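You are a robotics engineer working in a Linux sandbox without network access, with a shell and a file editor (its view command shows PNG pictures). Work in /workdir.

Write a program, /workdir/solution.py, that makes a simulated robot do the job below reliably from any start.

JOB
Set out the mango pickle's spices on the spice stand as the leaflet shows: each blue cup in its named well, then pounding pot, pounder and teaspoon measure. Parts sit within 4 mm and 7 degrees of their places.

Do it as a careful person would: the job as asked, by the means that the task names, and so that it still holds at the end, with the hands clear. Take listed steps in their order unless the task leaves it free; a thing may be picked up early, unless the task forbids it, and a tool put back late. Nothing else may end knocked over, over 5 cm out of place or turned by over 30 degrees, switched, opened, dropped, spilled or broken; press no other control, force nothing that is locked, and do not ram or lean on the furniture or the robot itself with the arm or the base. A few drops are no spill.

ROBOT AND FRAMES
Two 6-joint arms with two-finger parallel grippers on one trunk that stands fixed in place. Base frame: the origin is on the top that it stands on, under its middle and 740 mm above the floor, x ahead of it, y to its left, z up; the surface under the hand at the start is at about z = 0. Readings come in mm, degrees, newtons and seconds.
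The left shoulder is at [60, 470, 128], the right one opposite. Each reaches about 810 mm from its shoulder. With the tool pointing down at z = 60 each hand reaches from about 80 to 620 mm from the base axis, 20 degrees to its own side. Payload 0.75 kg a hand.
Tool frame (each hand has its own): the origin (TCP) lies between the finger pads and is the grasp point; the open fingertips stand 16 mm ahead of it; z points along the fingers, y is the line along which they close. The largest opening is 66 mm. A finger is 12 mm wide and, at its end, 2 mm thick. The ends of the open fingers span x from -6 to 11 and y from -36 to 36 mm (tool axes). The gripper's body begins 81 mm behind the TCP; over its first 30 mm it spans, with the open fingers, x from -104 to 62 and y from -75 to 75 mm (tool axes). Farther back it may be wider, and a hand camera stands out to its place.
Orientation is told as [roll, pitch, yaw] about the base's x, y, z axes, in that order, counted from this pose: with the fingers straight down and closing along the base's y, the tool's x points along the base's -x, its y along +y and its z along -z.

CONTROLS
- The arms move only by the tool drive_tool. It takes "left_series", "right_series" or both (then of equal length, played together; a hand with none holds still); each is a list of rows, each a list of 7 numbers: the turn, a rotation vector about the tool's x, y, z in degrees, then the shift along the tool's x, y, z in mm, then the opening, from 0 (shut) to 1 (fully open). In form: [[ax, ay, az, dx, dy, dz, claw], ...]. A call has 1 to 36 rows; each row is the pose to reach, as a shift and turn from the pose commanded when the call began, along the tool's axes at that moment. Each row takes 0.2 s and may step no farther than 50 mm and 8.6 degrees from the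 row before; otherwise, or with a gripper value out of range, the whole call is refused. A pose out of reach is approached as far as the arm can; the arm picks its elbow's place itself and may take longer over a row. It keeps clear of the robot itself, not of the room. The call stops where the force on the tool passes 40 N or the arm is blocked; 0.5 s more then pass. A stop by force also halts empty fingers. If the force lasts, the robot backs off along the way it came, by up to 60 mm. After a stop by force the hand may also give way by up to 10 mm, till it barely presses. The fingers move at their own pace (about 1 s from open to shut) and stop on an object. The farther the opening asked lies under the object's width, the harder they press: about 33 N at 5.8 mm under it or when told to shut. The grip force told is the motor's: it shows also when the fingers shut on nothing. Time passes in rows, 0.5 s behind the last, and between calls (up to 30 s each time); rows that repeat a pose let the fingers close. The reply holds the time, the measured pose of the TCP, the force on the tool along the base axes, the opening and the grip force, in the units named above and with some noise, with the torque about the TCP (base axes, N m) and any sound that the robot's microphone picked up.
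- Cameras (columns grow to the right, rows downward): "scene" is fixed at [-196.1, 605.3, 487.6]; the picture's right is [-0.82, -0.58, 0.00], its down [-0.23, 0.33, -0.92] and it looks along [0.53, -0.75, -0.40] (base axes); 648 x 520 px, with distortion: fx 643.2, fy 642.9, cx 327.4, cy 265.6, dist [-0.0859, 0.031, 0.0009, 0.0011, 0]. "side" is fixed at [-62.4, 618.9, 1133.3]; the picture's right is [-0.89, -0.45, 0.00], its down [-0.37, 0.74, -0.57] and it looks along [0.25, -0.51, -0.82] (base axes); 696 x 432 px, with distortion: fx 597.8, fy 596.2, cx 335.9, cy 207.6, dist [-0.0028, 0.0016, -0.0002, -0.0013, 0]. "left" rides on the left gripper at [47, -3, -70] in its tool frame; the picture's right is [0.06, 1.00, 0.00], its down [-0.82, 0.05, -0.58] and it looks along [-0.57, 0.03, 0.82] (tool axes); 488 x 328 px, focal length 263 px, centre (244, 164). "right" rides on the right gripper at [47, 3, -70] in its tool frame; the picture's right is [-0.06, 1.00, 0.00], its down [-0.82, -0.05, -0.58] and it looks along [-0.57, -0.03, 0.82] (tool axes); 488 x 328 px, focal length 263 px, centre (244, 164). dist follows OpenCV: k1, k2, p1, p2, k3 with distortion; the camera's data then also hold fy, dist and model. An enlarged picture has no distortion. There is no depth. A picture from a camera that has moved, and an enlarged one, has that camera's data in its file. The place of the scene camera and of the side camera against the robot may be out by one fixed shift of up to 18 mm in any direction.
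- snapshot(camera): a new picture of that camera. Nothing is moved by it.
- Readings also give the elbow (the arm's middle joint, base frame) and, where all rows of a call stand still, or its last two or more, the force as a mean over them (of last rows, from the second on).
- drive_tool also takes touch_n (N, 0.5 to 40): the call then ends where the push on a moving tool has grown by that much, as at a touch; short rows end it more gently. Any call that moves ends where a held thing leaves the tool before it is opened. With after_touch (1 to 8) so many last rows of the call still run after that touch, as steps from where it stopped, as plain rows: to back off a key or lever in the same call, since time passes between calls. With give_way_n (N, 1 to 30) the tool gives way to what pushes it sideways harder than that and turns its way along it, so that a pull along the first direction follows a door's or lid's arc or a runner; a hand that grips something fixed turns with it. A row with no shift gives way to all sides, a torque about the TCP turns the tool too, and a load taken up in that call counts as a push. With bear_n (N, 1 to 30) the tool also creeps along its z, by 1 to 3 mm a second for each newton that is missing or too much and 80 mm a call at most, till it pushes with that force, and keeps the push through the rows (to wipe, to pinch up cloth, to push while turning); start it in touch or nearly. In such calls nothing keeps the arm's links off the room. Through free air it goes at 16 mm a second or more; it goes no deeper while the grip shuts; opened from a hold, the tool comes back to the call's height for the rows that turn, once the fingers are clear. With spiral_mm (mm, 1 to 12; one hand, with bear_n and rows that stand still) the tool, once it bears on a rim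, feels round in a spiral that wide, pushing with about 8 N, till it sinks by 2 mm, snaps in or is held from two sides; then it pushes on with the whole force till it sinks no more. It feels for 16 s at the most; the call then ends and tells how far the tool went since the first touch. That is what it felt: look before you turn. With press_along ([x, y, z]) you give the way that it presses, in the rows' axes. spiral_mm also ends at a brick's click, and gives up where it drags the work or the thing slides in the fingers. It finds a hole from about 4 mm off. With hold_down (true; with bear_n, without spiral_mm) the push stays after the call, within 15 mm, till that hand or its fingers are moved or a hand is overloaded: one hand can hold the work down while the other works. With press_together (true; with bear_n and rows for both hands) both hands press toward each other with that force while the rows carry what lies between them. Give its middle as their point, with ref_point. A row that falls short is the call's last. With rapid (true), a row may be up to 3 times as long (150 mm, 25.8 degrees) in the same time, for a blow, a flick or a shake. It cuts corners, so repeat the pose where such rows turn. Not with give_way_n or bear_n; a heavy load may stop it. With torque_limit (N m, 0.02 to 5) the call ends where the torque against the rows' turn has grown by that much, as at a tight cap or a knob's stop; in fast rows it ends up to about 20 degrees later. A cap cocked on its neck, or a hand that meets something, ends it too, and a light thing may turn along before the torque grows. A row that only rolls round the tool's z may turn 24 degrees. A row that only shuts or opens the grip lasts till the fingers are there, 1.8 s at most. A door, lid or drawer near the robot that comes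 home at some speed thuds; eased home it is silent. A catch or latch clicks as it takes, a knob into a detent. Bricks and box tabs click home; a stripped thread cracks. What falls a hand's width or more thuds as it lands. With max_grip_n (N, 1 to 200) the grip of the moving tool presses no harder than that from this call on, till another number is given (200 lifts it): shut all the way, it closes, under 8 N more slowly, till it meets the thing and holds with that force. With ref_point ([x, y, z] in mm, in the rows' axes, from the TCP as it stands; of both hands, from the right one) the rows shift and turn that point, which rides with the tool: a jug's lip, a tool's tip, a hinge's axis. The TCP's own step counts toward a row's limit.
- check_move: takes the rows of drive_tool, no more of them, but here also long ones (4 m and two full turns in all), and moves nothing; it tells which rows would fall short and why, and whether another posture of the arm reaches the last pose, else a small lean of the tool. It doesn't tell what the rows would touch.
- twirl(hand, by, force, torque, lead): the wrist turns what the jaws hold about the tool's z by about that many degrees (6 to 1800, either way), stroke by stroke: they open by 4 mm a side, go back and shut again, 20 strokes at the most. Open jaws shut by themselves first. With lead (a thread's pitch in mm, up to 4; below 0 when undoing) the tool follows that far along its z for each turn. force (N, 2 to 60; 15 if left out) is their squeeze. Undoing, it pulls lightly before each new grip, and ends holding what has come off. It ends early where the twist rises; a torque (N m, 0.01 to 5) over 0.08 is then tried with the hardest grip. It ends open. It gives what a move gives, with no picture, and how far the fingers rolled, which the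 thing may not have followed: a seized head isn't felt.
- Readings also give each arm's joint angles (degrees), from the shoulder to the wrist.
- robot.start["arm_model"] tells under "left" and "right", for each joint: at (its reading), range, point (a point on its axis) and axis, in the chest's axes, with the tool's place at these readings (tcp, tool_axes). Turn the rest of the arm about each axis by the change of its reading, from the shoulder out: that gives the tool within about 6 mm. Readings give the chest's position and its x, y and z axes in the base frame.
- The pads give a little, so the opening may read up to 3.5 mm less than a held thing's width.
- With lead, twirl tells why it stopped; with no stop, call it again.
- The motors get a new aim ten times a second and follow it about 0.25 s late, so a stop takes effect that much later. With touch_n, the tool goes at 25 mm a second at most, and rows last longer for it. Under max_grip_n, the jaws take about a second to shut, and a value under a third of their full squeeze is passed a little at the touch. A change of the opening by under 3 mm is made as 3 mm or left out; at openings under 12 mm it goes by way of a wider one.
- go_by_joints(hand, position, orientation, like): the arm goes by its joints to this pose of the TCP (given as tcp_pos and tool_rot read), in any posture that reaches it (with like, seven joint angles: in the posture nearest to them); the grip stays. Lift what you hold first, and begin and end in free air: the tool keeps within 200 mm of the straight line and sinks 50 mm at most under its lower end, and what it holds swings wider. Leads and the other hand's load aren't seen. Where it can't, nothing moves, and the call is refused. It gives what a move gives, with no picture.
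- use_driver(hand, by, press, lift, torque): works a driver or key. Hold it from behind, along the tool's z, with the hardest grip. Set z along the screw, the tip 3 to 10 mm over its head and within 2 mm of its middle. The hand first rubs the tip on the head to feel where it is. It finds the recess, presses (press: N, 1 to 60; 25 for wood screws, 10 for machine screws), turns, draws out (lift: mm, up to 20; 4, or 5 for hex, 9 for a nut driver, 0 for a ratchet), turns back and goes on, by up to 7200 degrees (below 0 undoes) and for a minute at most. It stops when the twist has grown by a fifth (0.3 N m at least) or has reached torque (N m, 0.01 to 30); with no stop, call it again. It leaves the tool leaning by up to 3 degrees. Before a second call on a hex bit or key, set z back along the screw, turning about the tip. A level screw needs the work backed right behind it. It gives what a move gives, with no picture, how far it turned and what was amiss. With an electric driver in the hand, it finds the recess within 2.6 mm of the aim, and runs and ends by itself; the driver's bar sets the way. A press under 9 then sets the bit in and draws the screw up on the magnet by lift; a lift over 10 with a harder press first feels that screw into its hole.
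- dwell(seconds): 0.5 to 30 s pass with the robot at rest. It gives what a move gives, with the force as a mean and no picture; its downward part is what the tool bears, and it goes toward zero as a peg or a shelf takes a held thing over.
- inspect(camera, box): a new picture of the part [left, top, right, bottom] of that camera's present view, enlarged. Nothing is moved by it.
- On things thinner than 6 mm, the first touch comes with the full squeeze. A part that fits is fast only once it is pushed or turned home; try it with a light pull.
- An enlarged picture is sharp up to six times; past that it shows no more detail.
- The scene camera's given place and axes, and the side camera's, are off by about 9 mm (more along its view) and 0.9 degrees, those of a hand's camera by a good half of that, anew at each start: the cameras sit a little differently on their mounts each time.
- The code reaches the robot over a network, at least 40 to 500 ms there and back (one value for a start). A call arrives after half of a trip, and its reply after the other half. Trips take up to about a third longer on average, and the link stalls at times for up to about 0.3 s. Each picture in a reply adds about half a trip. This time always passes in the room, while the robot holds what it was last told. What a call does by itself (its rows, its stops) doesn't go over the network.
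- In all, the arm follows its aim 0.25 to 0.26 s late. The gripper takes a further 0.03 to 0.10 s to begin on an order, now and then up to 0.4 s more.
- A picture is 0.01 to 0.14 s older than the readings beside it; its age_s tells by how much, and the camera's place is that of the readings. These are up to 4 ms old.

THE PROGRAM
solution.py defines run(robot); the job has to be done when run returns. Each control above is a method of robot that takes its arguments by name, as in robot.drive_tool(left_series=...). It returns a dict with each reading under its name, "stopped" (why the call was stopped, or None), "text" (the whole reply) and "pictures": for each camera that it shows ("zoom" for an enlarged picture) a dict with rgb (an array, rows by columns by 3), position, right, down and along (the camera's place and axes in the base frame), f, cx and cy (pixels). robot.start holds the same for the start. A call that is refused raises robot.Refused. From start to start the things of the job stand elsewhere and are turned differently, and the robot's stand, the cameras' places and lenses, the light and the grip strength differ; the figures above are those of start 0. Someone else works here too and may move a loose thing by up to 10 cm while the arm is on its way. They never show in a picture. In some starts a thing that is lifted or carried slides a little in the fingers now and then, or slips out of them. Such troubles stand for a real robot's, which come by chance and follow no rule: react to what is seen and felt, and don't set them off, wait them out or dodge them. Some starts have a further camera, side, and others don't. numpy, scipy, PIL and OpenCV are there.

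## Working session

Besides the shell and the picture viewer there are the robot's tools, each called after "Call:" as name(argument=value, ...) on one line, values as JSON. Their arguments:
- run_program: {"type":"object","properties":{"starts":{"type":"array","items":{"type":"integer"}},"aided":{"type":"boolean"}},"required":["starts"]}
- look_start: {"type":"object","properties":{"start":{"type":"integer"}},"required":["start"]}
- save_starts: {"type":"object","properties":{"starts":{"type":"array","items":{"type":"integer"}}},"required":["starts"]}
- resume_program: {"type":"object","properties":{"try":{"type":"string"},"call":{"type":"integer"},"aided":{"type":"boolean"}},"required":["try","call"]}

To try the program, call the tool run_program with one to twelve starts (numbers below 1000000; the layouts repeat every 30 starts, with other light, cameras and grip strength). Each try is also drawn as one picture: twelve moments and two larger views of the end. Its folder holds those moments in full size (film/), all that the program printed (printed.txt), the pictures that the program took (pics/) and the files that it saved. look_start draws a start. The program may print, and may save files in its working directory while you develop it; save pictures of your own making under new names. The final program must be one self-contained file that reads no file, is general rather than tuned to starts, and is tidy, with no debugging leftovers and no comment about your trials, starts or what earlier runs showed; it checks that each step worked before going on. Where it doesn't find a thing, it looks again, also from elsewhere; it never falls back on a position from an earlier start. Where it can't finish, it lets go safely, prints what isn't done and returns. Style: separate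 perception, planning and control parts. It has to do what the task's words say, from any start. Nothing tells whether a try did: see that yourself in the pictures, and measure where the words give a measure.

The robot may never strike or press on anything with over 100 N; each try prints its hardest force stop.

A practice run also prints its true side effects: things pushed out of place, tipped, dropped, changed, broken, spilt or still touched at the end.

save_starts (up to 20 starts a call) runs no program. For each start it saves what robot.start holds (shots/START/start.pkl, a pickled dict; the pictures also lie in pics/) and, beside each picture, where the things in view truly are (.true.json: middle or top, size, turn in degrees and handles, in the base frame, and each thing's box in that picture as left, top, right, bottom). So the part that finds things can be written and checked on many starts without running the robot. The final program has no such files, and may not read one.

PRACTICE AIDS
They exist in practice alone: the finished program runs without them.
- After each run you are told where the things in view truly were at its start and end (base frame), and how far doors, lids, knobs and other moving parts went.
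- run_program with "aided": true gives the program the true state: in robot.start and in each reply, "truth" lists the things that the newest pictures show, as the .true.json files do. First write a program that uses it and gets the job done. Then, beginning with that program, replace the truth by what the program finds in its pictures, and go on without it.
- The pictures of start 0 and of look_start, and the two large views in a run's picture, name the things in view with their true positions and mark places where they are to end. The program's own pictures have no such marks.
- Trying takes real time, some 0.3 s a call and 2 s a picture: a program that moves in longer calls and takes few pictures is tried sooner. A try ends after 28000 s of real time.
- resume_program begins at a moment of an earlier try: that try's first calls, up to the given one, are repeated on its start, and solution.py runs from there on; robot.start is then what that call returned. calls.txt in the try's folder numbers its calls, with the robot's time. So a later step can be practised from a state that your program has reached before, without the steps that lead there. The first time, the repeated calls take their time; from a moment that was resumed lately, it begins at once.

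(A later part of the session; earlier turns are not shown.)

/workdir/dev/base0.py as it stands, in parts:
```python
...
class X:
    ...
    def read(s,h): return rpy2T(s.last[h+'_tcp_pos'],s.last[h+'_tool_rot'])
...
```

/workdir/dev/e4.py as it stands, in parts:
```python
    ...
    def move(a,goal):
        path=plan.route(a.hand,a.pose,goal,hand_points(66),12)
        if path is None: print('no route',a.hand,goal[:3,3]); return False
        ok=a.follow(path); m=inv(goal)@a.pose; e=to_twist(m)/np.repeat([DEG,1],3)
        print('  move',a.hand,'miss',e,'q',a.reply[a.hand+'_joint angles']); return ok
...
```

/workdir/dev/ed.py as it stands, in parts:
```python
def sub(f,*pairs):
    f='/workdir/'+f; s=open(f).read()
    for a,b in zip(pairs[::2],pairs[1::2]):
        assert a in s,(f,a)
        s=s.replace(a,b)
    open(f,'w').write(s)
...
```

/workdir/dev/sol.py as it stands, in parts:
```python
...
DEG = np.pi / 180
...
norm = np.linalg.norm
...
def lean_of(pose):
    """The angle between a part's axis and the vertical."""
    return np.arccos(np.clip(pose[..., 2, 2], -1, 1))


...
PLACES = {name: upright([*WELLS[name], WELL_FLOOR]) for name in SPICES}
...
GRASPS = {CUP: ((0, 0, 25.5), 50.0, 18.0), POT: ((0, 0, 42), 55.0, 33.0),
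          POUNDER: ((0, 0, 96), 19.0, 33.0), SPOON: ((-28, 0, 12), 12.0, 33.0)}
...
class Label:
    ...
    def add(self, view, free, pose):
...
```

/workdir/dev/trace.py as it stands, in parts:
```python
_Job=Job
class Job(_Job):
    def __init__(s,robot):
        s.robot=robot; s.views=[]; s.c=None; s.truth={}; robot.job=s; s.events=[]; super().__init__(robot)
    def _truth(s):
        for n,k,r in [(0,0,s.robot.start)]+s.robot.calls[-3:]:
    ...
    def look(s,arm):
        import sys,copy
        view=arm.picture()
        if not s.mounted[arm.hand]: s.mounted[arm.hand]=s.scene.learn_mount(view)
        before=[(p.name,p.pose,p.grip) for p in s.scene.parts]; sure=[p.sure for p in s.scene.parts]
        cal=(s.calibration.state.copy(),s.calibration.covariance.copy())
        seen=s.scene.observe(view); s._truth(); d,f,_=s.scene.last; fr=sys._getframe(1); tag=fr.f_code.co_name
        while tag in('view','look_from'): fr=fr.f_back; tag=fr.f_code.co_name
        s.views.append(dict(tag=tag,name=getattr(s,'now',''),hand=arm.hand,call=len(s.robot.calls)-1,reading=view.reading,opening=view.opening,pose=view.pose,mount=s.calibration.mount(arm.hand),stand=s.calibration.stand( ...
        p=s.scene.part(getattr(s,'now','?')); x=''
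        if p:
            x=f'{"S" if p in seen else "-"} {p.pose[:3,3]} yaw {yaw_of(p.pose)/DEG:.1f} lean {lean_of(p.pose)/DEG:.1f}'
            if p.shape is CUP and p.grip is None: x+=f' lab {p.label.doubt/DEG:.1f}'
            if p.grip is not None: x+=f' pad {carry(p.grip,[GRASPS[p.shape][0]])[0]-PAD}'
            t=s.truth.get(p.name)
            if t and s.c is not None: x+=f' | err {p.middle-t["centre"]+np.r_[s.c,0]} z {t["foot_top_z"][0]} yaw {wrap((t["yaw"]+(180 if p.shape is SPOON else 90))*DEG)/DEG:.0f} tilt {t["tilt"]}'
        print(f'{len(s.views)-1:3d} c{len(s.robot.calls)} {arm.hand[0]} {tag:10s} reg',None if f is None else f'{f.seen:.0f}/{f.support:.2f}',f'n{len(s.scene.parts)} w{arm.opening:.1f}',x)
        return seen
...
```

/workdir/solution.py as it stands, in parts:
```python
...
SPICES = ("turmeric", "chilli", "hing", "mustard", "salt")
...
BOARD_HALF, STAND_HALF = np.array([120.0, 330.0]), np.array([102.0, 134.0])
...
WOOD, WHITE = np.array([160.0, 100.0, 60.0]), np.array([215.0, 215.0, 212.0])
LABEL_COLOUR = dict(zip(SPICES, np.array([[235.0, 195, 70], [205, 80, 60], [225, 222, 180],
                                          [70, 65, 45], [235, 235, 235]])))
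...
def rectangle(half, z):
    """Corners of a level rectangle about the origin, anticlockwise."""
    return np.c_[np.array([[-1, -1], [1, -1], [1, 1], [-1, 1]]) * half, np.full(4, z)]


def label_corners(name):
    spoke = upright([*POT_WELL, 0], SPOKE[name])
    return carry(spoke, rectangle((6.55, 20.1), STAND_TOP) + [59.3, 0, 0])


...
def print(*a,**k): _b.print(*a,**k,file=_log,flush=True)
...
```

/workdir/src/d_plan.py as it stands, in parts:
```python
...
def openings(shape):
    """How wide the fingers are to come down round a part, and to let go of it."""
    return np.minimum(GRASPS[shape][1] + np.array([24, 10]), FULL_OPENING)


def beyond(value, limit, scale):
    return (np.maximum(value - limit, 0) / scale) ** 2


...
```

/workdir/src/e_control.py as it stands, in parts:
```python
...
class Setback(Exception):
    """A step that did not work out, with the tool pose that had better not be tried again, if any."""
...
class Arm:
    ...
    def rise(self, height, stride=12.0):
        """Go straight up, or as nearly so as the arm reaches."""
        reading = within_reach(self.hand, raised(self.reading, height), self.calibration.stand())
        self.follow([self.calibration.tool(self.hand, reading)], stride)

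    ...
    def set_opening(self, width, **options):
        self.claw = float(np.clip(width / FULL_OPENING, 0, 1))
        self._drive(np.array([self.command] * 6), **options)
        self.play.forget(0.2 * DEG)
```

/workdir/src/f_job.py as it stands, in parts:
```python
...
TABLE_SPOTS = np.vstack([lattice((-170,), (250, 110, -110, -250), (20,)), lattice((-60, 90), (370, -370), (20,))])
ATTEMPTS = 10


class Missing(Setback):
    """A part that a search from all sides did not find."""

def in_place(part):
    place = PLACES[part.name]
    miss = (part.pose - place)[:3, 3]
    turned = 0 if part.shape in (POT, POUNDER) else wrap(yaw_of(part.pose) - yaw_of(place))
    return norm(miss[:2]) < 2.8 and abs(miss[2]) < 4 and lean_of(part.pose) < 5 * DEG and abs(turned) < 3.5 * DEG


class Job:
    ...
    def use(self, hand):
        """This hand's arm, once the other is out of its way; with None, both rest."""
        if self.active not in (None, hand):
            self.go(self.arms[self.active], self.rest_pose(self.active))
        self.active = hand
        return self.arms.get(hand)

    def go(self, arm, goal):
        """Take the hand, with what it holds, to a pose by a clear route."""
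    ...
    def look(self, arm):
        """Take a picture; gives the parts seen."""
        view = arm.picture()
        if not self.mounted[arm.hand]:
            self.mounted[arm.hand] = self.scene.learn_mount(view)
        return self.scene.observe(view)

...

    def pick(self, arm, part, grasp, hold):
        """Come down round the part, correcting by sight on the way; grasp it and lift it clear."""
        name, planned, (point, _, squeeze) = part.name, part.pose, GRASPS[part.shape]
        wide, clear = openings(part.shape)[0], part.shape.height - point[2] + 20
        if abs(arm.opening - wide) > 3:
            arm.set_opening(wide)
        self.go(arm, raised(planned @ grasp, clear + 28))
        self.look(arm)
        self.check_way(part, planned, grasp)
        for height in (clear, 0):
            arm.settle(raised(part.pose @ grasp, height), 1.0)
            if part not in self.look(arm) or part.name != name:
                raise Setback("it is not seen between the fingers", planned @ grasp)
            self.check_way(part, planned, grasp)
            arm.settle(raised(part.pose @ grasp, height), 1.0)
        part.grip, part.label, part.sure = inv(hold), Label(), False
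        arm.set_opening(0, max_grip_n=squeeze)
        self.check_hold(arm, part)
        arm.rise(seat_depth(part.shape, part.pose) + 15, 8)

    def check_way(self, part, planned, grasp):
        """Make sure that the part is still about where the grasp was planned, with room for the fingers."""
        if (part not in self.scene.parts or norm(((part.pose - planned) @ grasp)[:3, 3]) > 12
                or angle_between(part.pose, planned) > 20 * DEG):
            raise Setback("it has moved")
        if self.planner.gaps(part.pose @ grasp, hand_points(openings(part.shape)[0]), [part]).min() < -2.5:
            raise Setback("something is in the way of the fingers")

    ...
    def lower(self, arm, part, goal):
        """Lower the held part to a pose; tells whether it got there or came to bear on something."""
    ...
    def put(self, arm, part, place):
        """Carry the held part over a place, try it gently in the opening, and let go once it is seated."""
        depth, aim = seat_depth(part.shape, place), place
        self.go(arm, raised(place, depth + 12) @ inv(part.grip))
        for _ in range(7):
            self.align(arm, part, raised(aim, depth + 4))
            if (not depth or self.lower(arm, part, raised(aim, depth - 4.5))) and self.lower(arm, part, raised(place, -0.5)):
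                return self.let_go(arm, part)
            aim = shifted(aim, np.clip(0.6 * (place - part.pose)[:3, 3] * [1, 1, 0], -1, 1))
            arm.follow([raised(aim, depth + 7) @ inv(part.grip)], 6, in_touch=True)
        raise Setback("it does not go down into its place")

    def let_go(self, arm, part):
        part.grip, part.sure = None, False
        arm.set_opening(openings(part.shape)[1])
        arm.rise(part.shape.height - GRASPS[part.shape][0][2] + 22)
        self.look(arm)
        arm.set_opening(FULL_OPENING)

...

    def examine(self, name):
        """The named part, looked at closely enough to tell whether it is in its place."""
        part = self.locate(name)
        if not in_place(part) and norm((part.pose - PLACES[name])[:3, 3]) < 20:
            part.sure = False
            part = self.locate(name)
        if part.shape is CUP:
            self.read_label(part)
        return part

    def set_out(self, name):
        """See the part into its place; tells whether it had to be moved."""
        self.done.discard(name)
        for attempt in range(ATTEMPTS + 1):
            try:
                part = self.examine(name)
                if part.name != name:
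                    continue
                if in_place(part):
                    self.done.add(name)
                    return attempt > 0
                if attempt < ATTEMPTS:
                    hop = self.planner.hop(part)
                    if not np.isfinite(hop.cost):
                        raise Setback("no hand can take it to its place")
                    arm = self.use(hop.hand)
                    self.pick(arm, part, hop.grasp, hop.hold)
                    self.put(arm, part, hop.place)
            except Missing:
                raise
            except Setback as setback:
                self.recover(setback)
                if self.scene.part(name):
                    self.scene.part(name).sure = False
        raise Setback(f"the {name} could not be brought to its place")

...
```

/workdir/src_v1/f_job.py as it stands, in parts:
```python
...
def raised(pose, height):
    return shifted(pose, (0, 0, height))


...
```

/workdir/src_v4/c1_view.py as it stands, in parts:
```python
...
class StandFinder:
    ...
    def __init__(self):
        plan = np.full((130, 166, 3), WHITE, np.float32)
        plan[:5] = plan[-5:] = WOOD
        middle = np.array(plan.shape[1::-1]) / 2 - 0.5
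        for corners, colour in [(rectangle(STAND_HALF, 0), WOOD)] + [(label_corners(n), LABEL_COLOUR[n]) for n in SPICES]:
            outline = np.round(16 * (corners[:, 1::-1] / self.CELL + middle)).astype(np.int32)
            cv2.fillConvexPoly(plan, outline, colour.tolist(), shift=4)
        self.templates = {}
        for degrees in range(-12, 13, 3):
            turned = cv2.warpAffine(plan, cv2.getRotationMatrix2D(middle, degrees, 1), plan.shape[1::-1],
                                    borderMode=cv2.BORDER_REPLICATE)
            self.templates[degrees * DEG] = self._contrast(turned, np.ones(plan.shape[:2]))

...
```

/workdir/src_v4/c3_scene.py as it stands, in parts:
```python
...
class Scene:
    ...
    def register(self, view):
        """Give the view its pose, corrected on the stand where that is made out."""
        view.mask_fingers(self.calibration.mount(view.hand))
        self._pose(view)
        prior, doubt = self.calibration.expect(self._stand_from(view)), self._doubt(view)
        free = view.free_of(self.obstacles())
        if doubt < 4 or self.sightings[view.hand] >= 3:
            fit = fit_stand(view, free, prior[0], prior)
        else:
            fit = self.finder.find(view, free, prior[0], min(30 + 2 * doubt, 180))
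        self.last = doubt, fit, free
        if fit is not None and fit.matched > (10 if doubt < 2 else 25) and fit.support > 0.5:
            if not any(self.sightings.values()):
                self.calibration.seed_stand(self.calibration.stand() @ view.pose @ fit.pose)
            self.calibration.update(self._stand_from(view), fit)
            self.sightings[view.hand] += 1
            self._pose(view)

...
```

```bash
cd /workdir && cat dev/ed.py && python - <<'E'
import sys; sys.path.insert(0,'dev')
from ed import *
f='/workdir/src/f_job.py'
s=open(f).read()
def rep(a,b):
    global s
    assert s.count(a)==1,(s.count(a),a)
    s=s.replace(a,b)
rep('''ATTEMPTS = 10
''','''ATTEMPTS = 10
# How far a part may be shifted and turned from its place: when just set out, and when checked again later.
FIRST_CHECK, LATER_CHECK = (2.8, 3.5 * DEG), (3.6, 6 * DEG)
''')
rep('''def in_place(part):
    place = PLACES[part.name]
''','''def in_place(part, limits):
    place = PLACES[part.name]
''')
rep('''    return norm(miss[:2]) < 2.8 and abs(miss[2]) < 4 and lean_of(part.pose) < 5 * DEG and abs(turned) < 3.5 * DEG
''','''    return norm(miss[:2]) < limits[0] and abs(turned) < limits[1] and abs(miss[2]) < 4 and lean_of(part.pose) < 5 * DEG
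''')
rep('''    def pick(self, arm, part, grasp, hold):
        """Come down round the part, correcting by sight on the way; grasp it and lift it clear."""
        name, planned, (point, _, squeeze) = part.name, part.pose, GRASPS[part.shape]
        wide, clear = openings(part.shape)[0], part.shape.height - point[2] + 20
        if abs(arm.opening - wide) > 3:
            arm.set_opening(wide)
        self.go(arm, raised(planned @ grasp, clear + 28))
        self.look(arm)
        self.check_way(part, planned, grasp)
        for height in (clear, 0):
''','''    def hover(self, arm, part, grasp):
        """Bring the open fingers over the part and look at it from there."""
        planned, wide = part.pose, openings(part.shape)[0]
        if abs(arm.opening - wide) > 3:
            arm.set_opening(wide)
        self.go(arm, raised(planned @ grasp, headroom(part.shape) + 28))
        self.look(arm)
        self.check_way(part, planned, grasp)

    def pick(self, arm, part, grasp, hold):
        """Come down round the part, correcting by sight on the way; grasp it and lift it clear."""
        name, planned = part.name, part.pose
        for height in (headroom(part.shape), 0):
''')
rep('''arm.set_opening(0, max_grip_n=squeeze)''','''arm.set_opening(0, max_grip_n=GRASPS[part.shape][2])''')
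rep('''arm.rise(part.shape.height - GRASPS[part.shape][0][2] + 22)''','''arm.rise(headroom(part.shape) + 2)''')
rep('''    def examine(self, name):''','''    def examine(self, name, limits):''')
rep('''        if not in_place(part) and norm''','''        if not in_place(part, limits) and norm''')
rep('''        self.done.discard(name)
        for attempt in range(ATTEMPTS + 1):
            try:
                part = self.examine(name)
                if part.name != name:
                    continue
                if in_place(part):
                    self.done.add(name)
                    return attempt > 0
                if attempt < ATTEMPTS:
                    hop = self.planner.hop(part)
                    if not np.isfinite(hop.cost):
                        raise Setback("no hand can take it to its place")
                    arm = self.use(hop.hand)
                    self.pick(arm, part, hop.grasp, hop.hold)
                    self.put(arm, part, hop.place)
''','''        limits = LATER_CHECK if name in self.done else FIRST_CHECK
        self.done.discard(name)
        for attempt in range(ATTEMPTS + 1):
            try:
                part = self.examine(name, limits)
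                if part.name != name:
                    continue
                if in_place(part, limits):
                    self.done.add(name)
                    return attempt > 0
                if attempt < ATTEMPTS:
                    self.move(part, limits)
''')
rep('''    def set_out(self, name):
        """See the part into its place; tells whether it had to be moved."""
''','''    def move(self, part, limits):
        """Take the part to its place or to a relay, unless a look from close by shows it in place."""
        hop = self.planner.hop(part)
        if not np.isfinite(hop.cost):
            raise Setback("no hand can take it to its place")
        arm = self.use(hop.hand)
        self.hover(arm, part, hop.grasp)
        if not in_place(part, limits):
            self.pick(arm, part, hop.grasp, hop.hold)
            self.put(arm, part, hop.place)

    def set_out(self, name):
        """See the part into its place; tells whether it was not there at first sight."""
''')
open(f,'w').write(s)
f='/workdir/src/d_plan.py'
s=open(f).read()
rep('''def beyond(value''','''def headroom(shape):
    """How far above their grasp the fingers are clear of a standing part."""
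    return shape.height - GRASPS[shape][0][2] + 20


def beyond(value''')
open(f,'w').write(s)
E
cat dev/slips.py; cd dev; python slips.py 2>&1 | tail -30
```

```text
def sub(f,*pairs):
    f='/workdir/'+f; s=open(f).read()
    for a,b in zip(pairs[::2],pairs[1::2]):
        assert a in s,(f,a)
        s=s.replace(a,b)
    open(f,'w').write(s)
def cut(f,a,b,new):
    f='/workdir/'+f; s=open(f).read(); i=s.index(a); j=s.index(b,i) if b else len(s); open(f,'w').write(s[:i]+new+s[j:])
from data import *
import os
for d in sorted(glob.glob('../runs/*')):
    if not os.path.exists(d+'/log.pkl') or not os.path.exists(d+'/log.txt') or 'left the tool' not in open(d+'/log.txt').read(): continue
    D=pickle.load(open(d+'/log.pkl','rb')); g=None
    for i,(n,k,r) in enumerate(D['calls']):
        if n!='drive_tool': continue
        h='left' if 'left_series' in k else 'right'
        if 'max_grip_n' in k: g=r; gi=i
        if r['stopped'] and 'left the tool' in r['stopped']:
            print(d[8:],i+1,'calls since',i-gi,'w',g[h+'_gripper_width'],'dt %.1f'%(r['t']-g['t']),'moved',np.subtract(r[h+'_tcp_pos'],g[h+'_tcp_pos']),r['stopped'][:18],len(k[h+'_series']))
013_start26 173 calls since 2 w 49.2 dt 3.5 moved [ 2.1 -3.2 66.3] stopped in row 4 ( 23
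013_start3 40 calls since 2 w 49.0 dt 5.0 moved [24.2 71.7 55.9] stopped in row 7 ( 24
015_start8 90 calls since 2 w 49.3 dt 3.6 moved [13.7 46.8 62.9] stopped in row 6 ( 13
015_start8 144 calls since 2 w 49.3 dt 3.9 moved [ 10.9 -61.1  70.9] stopped in row 7 ( 23
018_start10 251 calls since 1 w 18.3 dt 1.6 moved [-0.2  0.6 27.7] stopped in row 6 ( 8
018_start6 135 calls since 2 w 49.1 dt 5.7 moved [ 12.2 -63.7  70.5] stopped in row 8 ( 21
019_start307 103 calls since 2 w 48.9 dt 3.5 moved [ 9.8 16.7 70.7] stopped in row 5 ( 13
019_start312 259 calls since 2 w 52.4 dt 3.5 moved [ 5.8 24.9 69.1] stopped in row 5 ( 22
019_start318 281 calls since 1 w 18.5 dt 1.7 moved [-0.2  0.1 28.4] stopped in row 6 ( 8
019_start321 250 calls since 1 w 18.4 dt 1.6 moved [ 0.1 -0.2 30.7] stopped in row 7 ( 8
019_start329 127 calls since 2 w 49.3 dt 4.9 moved [-18.3  15.6 102.4] stopped in row 8 ( 18
021_start331 45 calls since 2 w 49.2 dt 4.5 moved [ 43.2 131.2  55.9] stopped in row 11  22
021_start331 197 calls since 2 w 49.0 dt 3.7 moved [ -8.5 -19.5  72.3] stopped in row 5 ( 18
021_start355 158 calls since 2 w 49.1 dt 3.2 moved [ 1.  -6.1 68.9] stopped in row 4 ( 24
```

```bash
cd /workdir && python - <<'E'
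import sys; sys.path.insert(0,'dev')
from ed import *
sub('src/c3_scene.py','        self.last = doubt, fit, free\n','')
sub('dev/trace.py','d,f,_=s.scene.last;','f=_fits[-1] if _fits else None;','_Job=Job\n','''_Job=Job
_fits=[]; _fs=fit_stand
def fit_stand(*a):
    _fits[:]=[_fs(*a)]; return _fits[0]
''')
E
python build.py; awk 'length>120{print FILENAME":"FNR": "length}' src/*.py; python -m pyflakes solution.py 2>&1 | head; python - <<'E'
import ast,re,collections
src=open('/workdir/solution.py').read()
t=ast.parse(src)
names=collections.Counter(re.findall(r'[A-Za-z_]\w*',src))
for n in ast.walk(t):
    if isinstance(n,(ast.FunctionDef,ast.ClassDef)) and names[n.name]<2: print('unused def',n.name)
    if isinstance(n,ast.Name) and isinstance(n.ctx,ast.Store) and names[n.id]<2: print('unused name',n.id)
    if isinstance(n,ast.Attribute) and isinstance(n.ctx,ast.Store) and names[n.attr]<2: print('unused attr',n.attr)
    if isinstance(n,ast.alias) and names[n.asname or n.name]<2: print('unused import',n.name)
    if isinstance(n,ast.FunctionDef):
        used={x.id for x in ast.walk(n) if isinstance(x,ast.Name) and isinstance(x.ctx,ast.Load)}
        for a in n.args.args:
            if a.arg not in used and a.arg!='self': print('unused arg',n.name,a.arg)
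        for x in ast.walk(n):
            if isinstance(x,ast.Name) and isinstance(x.ctx,ast.Store) and x.id not in used and x.id!='_': print('unused local',n.name,x.id)
E
```

```text
src/c1_view.py:205: 122
src/f_job.py:223: 125
python3.13: No module named pyflakes
unused def run
```

```bash
cd /workdir && python - <<'E'
import sys; sys.path.insert(0,'dev')
from ed import *
sub('src/c1_view.py','''        for corners, colour in [(rectangle(STAND_HALF, 0), WOOD)] + [(label_corners(n), LABEL_COLOUR[n]) for n in SPICES]:
''','''        labels = [(label_corners(name), LABEL_COLOUR[name]) for name in SPICES]
        for corners, colour in [(rectangle(STAND_HALF, 0), WOOD)] + labels:
''')
sub('src/f_job.py','''            if (not depth or self.lower(arm, part, raised(aim, depth - 4.5))) and self.lower(arm, part, raised(place, -0.5)):
''','''            entered = not depth or self.lower(arm, part, raised(aim, depth - 4.5))
            if entered and self.lower(arm, part, raised(place, -0.5)):
''')
E
python build.py dev/rec.py dev/trace.py; awk 'length>120{print FILENAME":"FNR": "length}' src/*.py; python -c "import ast;ast.parse(open('/workdir/solution.py').read())"; cp -r src src_v5
```

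```text
(no output)
```

Call:
run_program(starts=[405,409,414,415,421,427,432,434,437,442,447,448])

```text
start 405: the program ran to its end; ended at 887 s after 543 calls; force stops 0; side effects: none; picture: runs/025_start405/film.png
truly, at the start (base frame, mm): turmeric cup middle [76.0, -271.0, 26.0], turned -162.0 degrees; chilli cup middle [205.0, -302.0, 26.0], turned 19.0 degrees; hing cup middle [54.0, 273.0, 25.0], turned 56.0 degrees; mustard cup middle [156.0, 185.0, 26.0], turned 107.0 degrees; salt cup middle [79.0, 188.0, 26.0], turned -164.0 degrees; brass pounding pot middle [200.0, -222.0, 33.0], turned -90.0 degrees; brass pounder middle [220.0, 268.0, 61.0], turned -90.0 degrees; teaspoon measure middle [277.0, -271.0, 16.0], turned -90.0 degrees
truly, at the end (base frame, mm): turmeric cup middle [157.0, 78.0, 48.0], turned -89.0 degrees; chilli cup middle [219.0, 46.0, 48.0], turned -87.0 degrees; hing cup middle [243.0, -17.0, 48.0], turned -90.0 degrees; mustard cup middle [219.0, -81.0, 48.0], turned -89.0 degrees; salt cup middle [158.0, -113.0, 48.0], turned -90.0 degrees; brass pounding pot middle [148.0, -17.0, 55.0], turned -90.0 degrees; brass pounder middle [101.0, 60.0, 71.0], turned -90.0 degrees; teaspoon measure middle [102.0, -84.0, 48.0], turned -90.0 degrees
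pictures 153 calls 543

start 409: the program ran to its end; ended at 546 s after 289 calls; force stops 0; side effects: none; picture: runs/025_start409/film.png
truly, at the start (base frame, mm): turmeric cup middle [69.0, -311.0, 26.0], turned 58.0 degrees; chilli cup middle [185.0, -309.0, 26.0], turned -101.0 degrees; hing cup middle [108.0, 268.0, 26.0], turned -92.0 degrees; mustard cup middle [236.0, 208.0, 26.0], turned 88.0 degrees; salt cup middle [108.0, 183.0, 26.0], turned -74.0 degrees; brass pounding pot middle [160.0, -217.0, 33.0], turned 36.0 degrees; brass pounder middle [220.0, 268.0, 61.0], turned -90.0 degrees; teaspoon measure middle [276.0, -262.0, 16.0], turned -90.0 degrees; spice stand leaflet middle [440.0, 86.0, 133.0], turned -94.0 degrees
truly, at the end (base frame, mm): turmeric cup middle [158.0, 79.0, 48.0], turned -90.0 degrees; chilli cup middle [219.0, 46.0, 48.0], turned -90.0 degrees; hing cup middle [244.0, -17.0, 48.0], turned -91.0 degrees; mustard cup middle [218.0, -82.0, 48.0], turned -90.0 degrees; salt cup middle [158.0, -113.0, 48.0], turned -89.0 degrees; brass pounding pot middle [148.0, -18.0, 55.0], turned 36.0 degrees; brass pounder middle [103.0, 61.0, 71.0], turned -91.0 degrees; teaspoon measure middle [102.0, -82.0, 48.0], turned -91.0 degrees; spice stand leaflet middle [440.0, 86.0, 133.0], turned -94.0 degrees
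pictures 93 calls 289

start 414: the program ran to its end; ended at 688 s after 420 calls; force stops 0; side effects: none; picture: runs/025_start414/film.png
truly, at the start (base frame, mm): turmeric cup middle [172.0, -353.0, 26.0], turned -112.0 degrees; chilli cup middle [245.0, -342.0, 26.0], turned -5.0 degrees; hing cup middle [244.0, 230.0, 26.0], turned -96.0 degrees; mustard cup middle [379.0, 226.0, 26.0], turned -106.0 degrees; salt cup middle [172.0, 125.0, 26.0], turned 175.0 degrees; brass pounding pot middle [220.0, -272.0, 33.0], turned 173.0 degrees; brass pounder middle [320.0, 218.0, 61.0], turned -90.0 degrees; teaspoon measure middle [376.0, -311.0, 16.0], turned -90.0 degrees; spice stand middle [280.0, -67.0, 29.0], turned -90.0 degrees; spice work board middle [280.0, -67.0, 14.0], turned -90.0 degrees; spice stand leaflet middle [559.0, -86.0, 133.0], turned -86.0 degrees
truly, at the end (base frame, mm): turmeric cup middle [258.0, 29.0, 48.0], turned -90.0 degrees; chilli cup middle [320.0, -2.0, 48.0], turned -92.0 degrees; hing cup middle [344.0, -66.0, 48.0], turned -91.0 degrees; mustard cup middle [319.0, -131.0, 48.0], turned -89.0 degrees; salt cup middle [258.0, -163.0, 48.0], turned -90.0 degrees; brass pounding pot middle [248.0, -66.0, 55.0], turned 173.0 degrees; brass pounder middle [202.0, 12.0, 71.0], turned -90.0 degrees; teaspoon measure middle [202.0, -134.0, 48.0], turned -90.0 degrees; spice stand middle [280.0, -67.0, 29.0], turned -90.0 degrees; spice stand leaflet middle [559.0, -86.0, 133.0], turned -86.0 degrees; spice work board middle [280.0, -67.0, 14.0], turned -90.0 degrees
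pictures 131 calls 420

start 415: the program ran to its end; ended at 595 s after 342 calls; force stops 0; side effects: none; picture: runs/025_start415/film.png
truly, at the start (base frame, mm): turmeric cup middle [91.0, -230.0, 26.0], turned -45.0 degrees; chilli cup middle [234.0, -300.0, 26.0], turned 27.0 degrees; hing cup middle [108.0, 268.0, 26.0], turned -92.0 degrees; mustard cup middle [291.0, 239.0, 26.0], turned 92.0 degrees; salt cup middle [77.0, 159.0, 26.0], turned -169.0 degrees; brass pounding pot middle [258.0, -217.0, 33.0], turned -21.0 degrees; brass pounder middle [220.0, 268.0, 61.0], turned -90.0 degrees; teaspoon measure middle [74.0, -314.0, 16.0], turned -11.0 degrees; spice stand leaflet middle [448.0, 13.0, 133.0], turned -87.0 degrees
truly, at the end (base frame, mm): turmeric cup middle [157.0, 79.0, 48.0], turned -85.0 degrees; chilli cup middle [219.0, 48.0, 48.0], turned -92.0 degrees; hing cup middle [243.0, -18.0, 48.0], turned -91.0 degrees; mustard cup middle [220.0, -81.0, 48.0], turned -91.0 degrees; salt cup middle [157.0, -112.0, 48.0], turned -95.0 degrees; brass pounding pot middle [148.0, -16.0, 55.0], turned -50.0 degrees; brass pounder middle [102.0, 61.0, 71.0], turned -90.0 degrees; teaspoon measure middle [102.0, -83.0, 48.0], turned -90.0 degrees
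pictures 110 calls 342

start 421: the program ran to its end; ended at 733 s after 391 calls; force stops 0; side effects: none; picture: runs/025_start421/film.png
truly, at the start (base frame, mm): turmeric cup middle [258.0, -272.0, 26.0], turned -110.0 degrees; chilli cup middle [335.0, -359.0, 26.0], turned -101.0 degrees; hing cup middle [284.0, 212.0, 26.0], turned 5.0 degrees; mustard cup middle [366.0, 140.0, 26.0], turned -95.0 degrees; salt cup middle [229.0, 119.0, 26.0], turned -158.0 degrees; brass pounding pot middle [388.0, -273.0, 33.0], turned 140.0 degrees; brass pounder middle [370.0, 218.0, 61.0], turned -90.0 degrees; teaspoon measure middle [445.0, -366.0, 16.0], turned 169.0 degrees; spice stand middle [330.0, -67.0, 29.0], turned -90.0 degrees; spice work board middle [330.0, -67.0, 14.0], turned -90.0 degrees; spice stand leaflet middle [592.0, -9.0, 133.0], turned -95.0 degrees
truly, at the end (base frame, mm): turmeric cup middle [309.0, 28.0, 48.0], turned -88.0 degrees; chilli cup middle [369.0, -4.0, 48.0], turned -91.0 degrees; hing cup middle [394.0, -68.0, 48.0], turned -91.0 degrees; mustard cup middle [369.0, -131.0, 48.0], turned -90.0 degrees; salt cup middle [309.0, -161.0, 48.0], turned -89.0 degrees; brass pounding pot middle [298.0, -68.0, 55.0], turned 140.0 degrees; brass pounder middle [252.0, 12.0, 71.0], turned -91.0 degrees; teaspoon measure middle [252.0, -132.0, 48.0], turned -90.0 degrees; steel tray middle [210.0, 705.0, 11.0], turned -90.0 degrees; spice stand middle [330.0, -67.0, 29.0], turned -90.0 degrees; spice work board middle [330.0, -67.0, 14.0], turned -90.0 degrees
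pictures 116 calls 391

start 427: the program ran to its end; ended at 592 s after 323 calls; force stops 0; side effects: none; picture: runs/025_start427/film.png
truly, at the start (base frame, mm): turmeric cup middle [81.0, -286.0, 26.0], turned -136.0 degrees; chilli cup middle [185.0, -309.0, 26.0], turned -101.0 degrees; hing cup middle [81.0, 287.0, 26.0], turned -91.0 degrees; mustard cup middle [192.0, 183.0, 26.0], turned -83.0 degrees; salt cup middle [108.0, 183.0, 26.0], turned -74.0 degrees; brass pounding pot middle [197.0, -239.0, 33.0], turned 2.0 degrees; brass pounder middle [220.0, 268.0, 61.0], turned -90.0 degrees; teaspoon measure middle [276.0, -262.0, 16.0], turned -90.0 degrees; spice stand leaflet middle [455.0, -104.0, 133.0], turned -94.0 degrees
truly, at the end (base frame, mm): turmeric cup middle [159.0, 78.0, 48.0], turned -91.0 degrees; chilli cup middle [219.0, 48.0, 48.0], turned -90.0 degrees; hing cup middle [245.0, -17.0, 48.0], turned -89.0 degrees; mustard cup middle [219.0, -82.0, 48.0], turned -91.0 degrees; salt cup middle [158.0, -112.0, 48.0], turned -93.0 degrees; brass pounding pot middle [148.0, -18.0, 55.0], turned -2.0 degrees; brass pounder middle [103.0, 61.0, 71.0], turned -90.0 degrees; teaspoon measure middle [103.0, -83.0, 48.0], turned -90.0 degrees; spice stand leaflet middle [455.0, -104.0, 133.0], turned -94.0 degrees
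pictures 102 calls 323

start 432: the program ran to its end; ended at 660 s after 255 calls; force stops 0; side effects: none; picture: runs/025_start432/film.png
truly, at the start (base frame, mm): turmeric cup middle [93.0, -280.0, 26.0], turned -136.0 degrees; chilli cup middle [76.0, -197.0, 26.0], turned 22.0 degrees; hing cup middle [103.0, 244.0, 26.0], turned -77.0 degrees; mustard cup middle [222.0, 183.0, 26.0], turned 45.0 degrees; salt cup middle [124.0, 173.0, 26.0], turned 95.0 degrees; brass pounding pot middle [187.0, -303.0, 33.0], turned 126.0 degrees; brass pounder middle [220.0, 268.0, 61.0], turned -90.0 degrees; teaspoon measure middle [276.0, -262.0, 16.0], turned -90.0 degrees; spice stand leaflet middle [435.0, 90.0, 133.0], turned -89.0 degrees; spice stand middle [180.0, -17.0, 29.0], turned -90.0 degrees
truly, at the end (base frame, mm): turmeric cup middle [120.0, -242.0, 33.0], turned -129.0 degrees; chilli cup middle [76.0, -197.0, 26.0], turned 22.0 degrees; hing cup middle [103.0, 244.0, 26.0], turned -77.0 degrees; mustard cup middle [222.0, 183.0, 26.0], turned 45.0 degrees; salt cup middle [124.0, 173.0, 26.0], turned 95.0 degrees; brass pounding pot middle [187.0, -303.0, 33.0], turned 126.0 degrees; brass pounder middle [220.0, 268.0, 61.0], turned -90.0 degrees; teaspoon measure middle [276.0, -262.0, 16.0], turned -90.0 degrees; spice stand leaflet middle [435.0, 90.0, 133.0], turned -89.0 degrees
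pictures 91 calls 255

start 434: the program ran to its end; ended at 796 s after 470 calls; force stops 0; side effects: none; picture: runs/025_start434/film.png
truly, at the start (base frame, mm): turmeric cup middle [214.0, -259.0, 26.0], turned -57.0 degrees; chilli cup middle [274.0, -355.0, 26.0], turned -169.0 degrees; hing cup middle [343.0, 137.0, 26.0], turned -116.0 degrees; mustard cup middle [437.0, 226.0, 26.0], turned 108.0 degrees; salt cup middle [258.0, 133.0, 26.0], turned -74.0 degrees; brass pounding pot middle [350.0, -272.0, 33.0], turned -90.0 degrees; brass pounder middle [370.0, 218.0, 61.0], turned -90.0 degrees; teaspoon measure middle [426.0, -312.0, 16.0], turned -90.0 degrees; spice stand middle [330.0, -67.0, 29.0], turned -90.0 degrees; spice work board middle [330.0, -67.0, 14.0], turned -90.0 degrees; spice stand leaflet middle [591.0, 50.0, 133.0], turned -92.0 degrees
truly, at the end (base frame, mm): turmeric cup middle [309.0, 29.0, 48.0], turned -89.0 degrees; chilli cup middle [369.0, -2.0, 48.0], turned -90.0 degrees; hing cup middle [393.0, -67.0, 48.0], turned -91.0 degrees; mustard cup middle [370.0, -131.0, 48.0], turned -91.0 degrees; salt cup middle [308.0, -161.0, 48.0], turned -91.0 degrees; brass pounding pot middle [298.0, -68.0, 55.0], turned -90.0 degrees; brass pounder middle [252.0, 12.0, 71.0], turned -90.0 degrees; teaspoon measure middle [253.0, -132.0, 48.0], turned -90.0 degrees; steel tray middle [210.0, 705.0, 11.0], turned -90.0 degrees; spice stand middle [330.0, -67.0, 29.0], turned -90.0 degrees; spice work board middle [330.0, -67.0, 14.0], turned -90.0 degrees
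pictures 135 calls 470

start 437: the program ran to its end; ended at 864 s after 485 calls; force stops 0; side effects: none; picture: runs/025_start437/film.png
truly, at the start (base frame, mm): turmeric cup middle [219.0, -267.0, 26.0], turned 120.0 degrees; chilli cup middle [224.0, -355.0, 26.0], turned 86.0 degrees; hing cup middle [253.0, 234.0, 26.0], turned -56.0 degrees; mustard cup middle [342.0, 133.0, 26.0], turned -83.0 degrees; salt cup middle [237.0, 131.0, 26.0], turned 109.0 degrees; brass pounding pot middle [315.0, -308.0, 33.0], turned -68.0 degrees; brass pounder middle [370.0, 218.0, 61.0], turned -90.0 degrees; teaspoon measure middle [449.0, -360.0, 16.0], turned -157.0 degrees; spice stand middle [330.0, -67.0, 29.0], turned -90.0 degrees; spice work board middle [330.0, -67.0, 14.0], turned -90.0 degrees; spice stand leaflet middle [586.0, -40.0, 133.0], turned -92.0 degrees
truly, at the end (base frame, mm): turmeric cup middle [308.0, 29.0, 48.0], turned -90.0 degrees; chilli cup middle [370.0, -4.0, 48.0], turned -91.0 degrees; hing cup middle [394.0, -67.0, 48.0], turned -91.0 degrees; mustard cup middle [370.0, -131.0, 48.0], turned -91.0 degrees; salt cup middle [308.0, -162.0, 48.0], turned -91.0 degrees; brass pounding pot middle [298.0, -66.0, 55.0], turned -69.0 degrees; brass pounder middle [252.0, 12.0, 71.0], turned -90.0 degrees; teaspoon measure middle [253.0, -133.0, 48.0], turned -90.0 degrees; spice stand middle [330.0, -67.0, 29.0], turned -90.0 degrees; spice work board middle [330.0, -67.0, 14.0], turned -90.0 degrees
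pictures 144 calls 485

start 442: the program ran to its end; ended at 641 s after 337 calls; force stops 0; side effects: none; picture: runs/025_start442/film.png
truly, at the start (base frame, mm): turmeric cup middle [109.0, -308.0, 26.0], turned 93.0 degrees; chilli cup middle [216.0, -291.0, 26.0], turned -92.0 degrees; hing cup middle [108.0, 268.0, 26.0], turned -92.0 degrees; mustard cup middle [262.0, 202.0, 26.0], turned 137.0 degrees; salt cup middle [76.0, 178.0, 26.0], turned 165.0 degrees; brass pounding pot middle [141.0, -214.0, 33.0], turned -16.0 degrees; brass pounder middle [220.0, 268.0, 61.0], turned -90.0 degrees; teaspoon measure middle [276.0, -262.0, 16.0], turned -90.0 degrees; spice stand leaflet middle [443.0, -19.0, 133.0], turned -85.0 degrees; spice stand middle [180.0, -17.0, 29.0], turned -90.0 degrees; spice work board middle [180.0, -17.0, 14.0], turned -90.0 degrees; packing board middle [245.0, -17.0, -216.0], turned -90.0 degrees
truly, at the end (base frame, mm): turmeric cup middle [158.0, 79.0, 48.0], turned -90.0 degrees; chilli cup middle [220.0, 48.0, 48.0], turned -91.0 degrees; hing cup middle [244.0, -18.0, 48.0], turned -91.0 degrees; mustard cup middle [219.0, -82.0, 48.0], turned -88.0 degrees; salt cup middle [158.0, -111.0, 48.0], turned -88.0 degrees; brass pounding pot middle [149.0, -17.0, 55.0], turned -17.0 degrees; brass pounder middle [102.0, 60.0, 71.0], turned -90.0 degrees; teaspoon measure middle [102.0, -84.0, 48.0], turned -90.0 degrees
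pictures 111 calls 337

start 447: the program ran to its end; ended at 618 s after 363 calls; force stops 0; side effects: none; picture: runs/025_start447/film.png
truly, at the start (base frame, mm): turmeric cup middle [233.0, -261.0, 26.0], turned -68.0 degrees; chilli cup middle [295.0, -361.0, 26.0], turned 169.0 degrees; hing cup middle [258.0, 218.0, 26.0], turned -92.0 degrees; mustard cup middle [372.0, 150.0, 26.0], turned -97.0 degrees; salt cup middle [294.0, 132.0, 26.0], turned 74.0 degrees; brass pounding pot middle [422.0, -274.0, 33.0], turned 126.0 degrees; brass pounder middle [370.0, 218.0, 61.0], turned -90.0 degrees; teaspoon measure middle [424.0, -361.0, 16.0], turned -4.0 degrees; spice stand middle [330.0, -67.0, 29.0], turned -90.0 degrees; spice work board middle [330.0, -67.0, 14.0], turned -90.0 degrees; spice stand leaflet middle [580.0, -93.0, 133.0], turned -92.0 degrees
truly, at the end (base frame, mm): turmeric cup middle [308.0, 29.0, 48.0], turned -88.0 degrees; chilli cup middle [370.0, -3.0, 48.0], turned -88.0 degrees; hing cup middle [394.0, -67.0, 48.0], turned -91.0 degrees; mustard cup middle [369.0, -130.0, 48.0], turned -89.0 degrees; salt cup middle [308.0, -162.0, 48.0], turned -89.0 degrees; brass pounding pot middle [298.0, -67.0, 55.0], turned 127.0 degrees; brass pounder middle [253.0, 11.0, 71.0], turned -90.0 degrees; teaspoon measure middle [252.0, -135.0, 48.0], turned -90.0 degrees; spice stand middle [330.0, -67.0, 29.0], turned -90.0 degrees; spice work board middle [330.0, -67.0, 14.0], turned -90.0 degrees; spice stand leaflet middle [580.0, -93.0, 133.0], turned -92.0 degrees
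pictures 116 calls 363

start 448: the program ran to its end; ended at 828 s after 471 calls; force stops 0; side effects: none; picture: runs/025_start448/film.png
truly, at the start (base frame, mm): turmeric cup middle [233.0, -276.0, 26.0], turned -84.0 degrees; chilli cup middle [240.0, -361.0, 26.0], turned -158.0 degrees; hing cup middle [242.0, 227.0, 26.0], turned 99.0 degrees; mustard cup middle [342.0, 133.0, 26.0], turned -83.0 degrees; salt cup middle [258.0, 133.0, 26.0], turned -74.0 degrees; brass pounding pot middle [350.0, -272.0, 33.0], turned -90.0 degrees; brass pounder middle [370.0, 218.0, 61.0], turned -90.0 degrees; teaspoon measure middle [426.0, -336.0, 16.0], turned -91.0 degrees; spice stand middle [330.0, -67.0, 29.0], turned -90.0 degrees; spice work board middle [330.0, -67.0, 14.0], turned -90.0 degrees; spice stand leaflet middle [601.0, -141.0, 133.0], turned -88.0 degrees
truly, at the end (base frame, mm): turmeric cup middle [308.0, 29.0, 48.0], turned -91.0 degrees; chilli cup middle [368.0, -2.0, 48.0], turned -89.0 degrees; hing cup middle [394.0, -66.0, 48.0], turned -90.0 degrees; mustard cup middle [370.0, -130.0, 48.0], turned -89.0 degrees; salt cup middle [309.0, -161.0, 48.0], turned -90.0 degrees; brass pounding pot middle [299.0, -66.0, 55.0], turned -90.0 degrees; brass pounder middle [252.0, 11.0, 71.0], turned -89.0 degrees; teaspoon measure middle [252.0, -133.0, 48.0], turned -90.0 degrees; spice stand leaflet middle [601.0, -141.0, 133.0], turned -88.0 degrees; spice stand middle [330.0, -67.0, 29.0], turned -90.0 degrees; spice work board middle [330.0, -67.0, 14.0], turned -90.0 degrees
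pictures 145 calls 471
```

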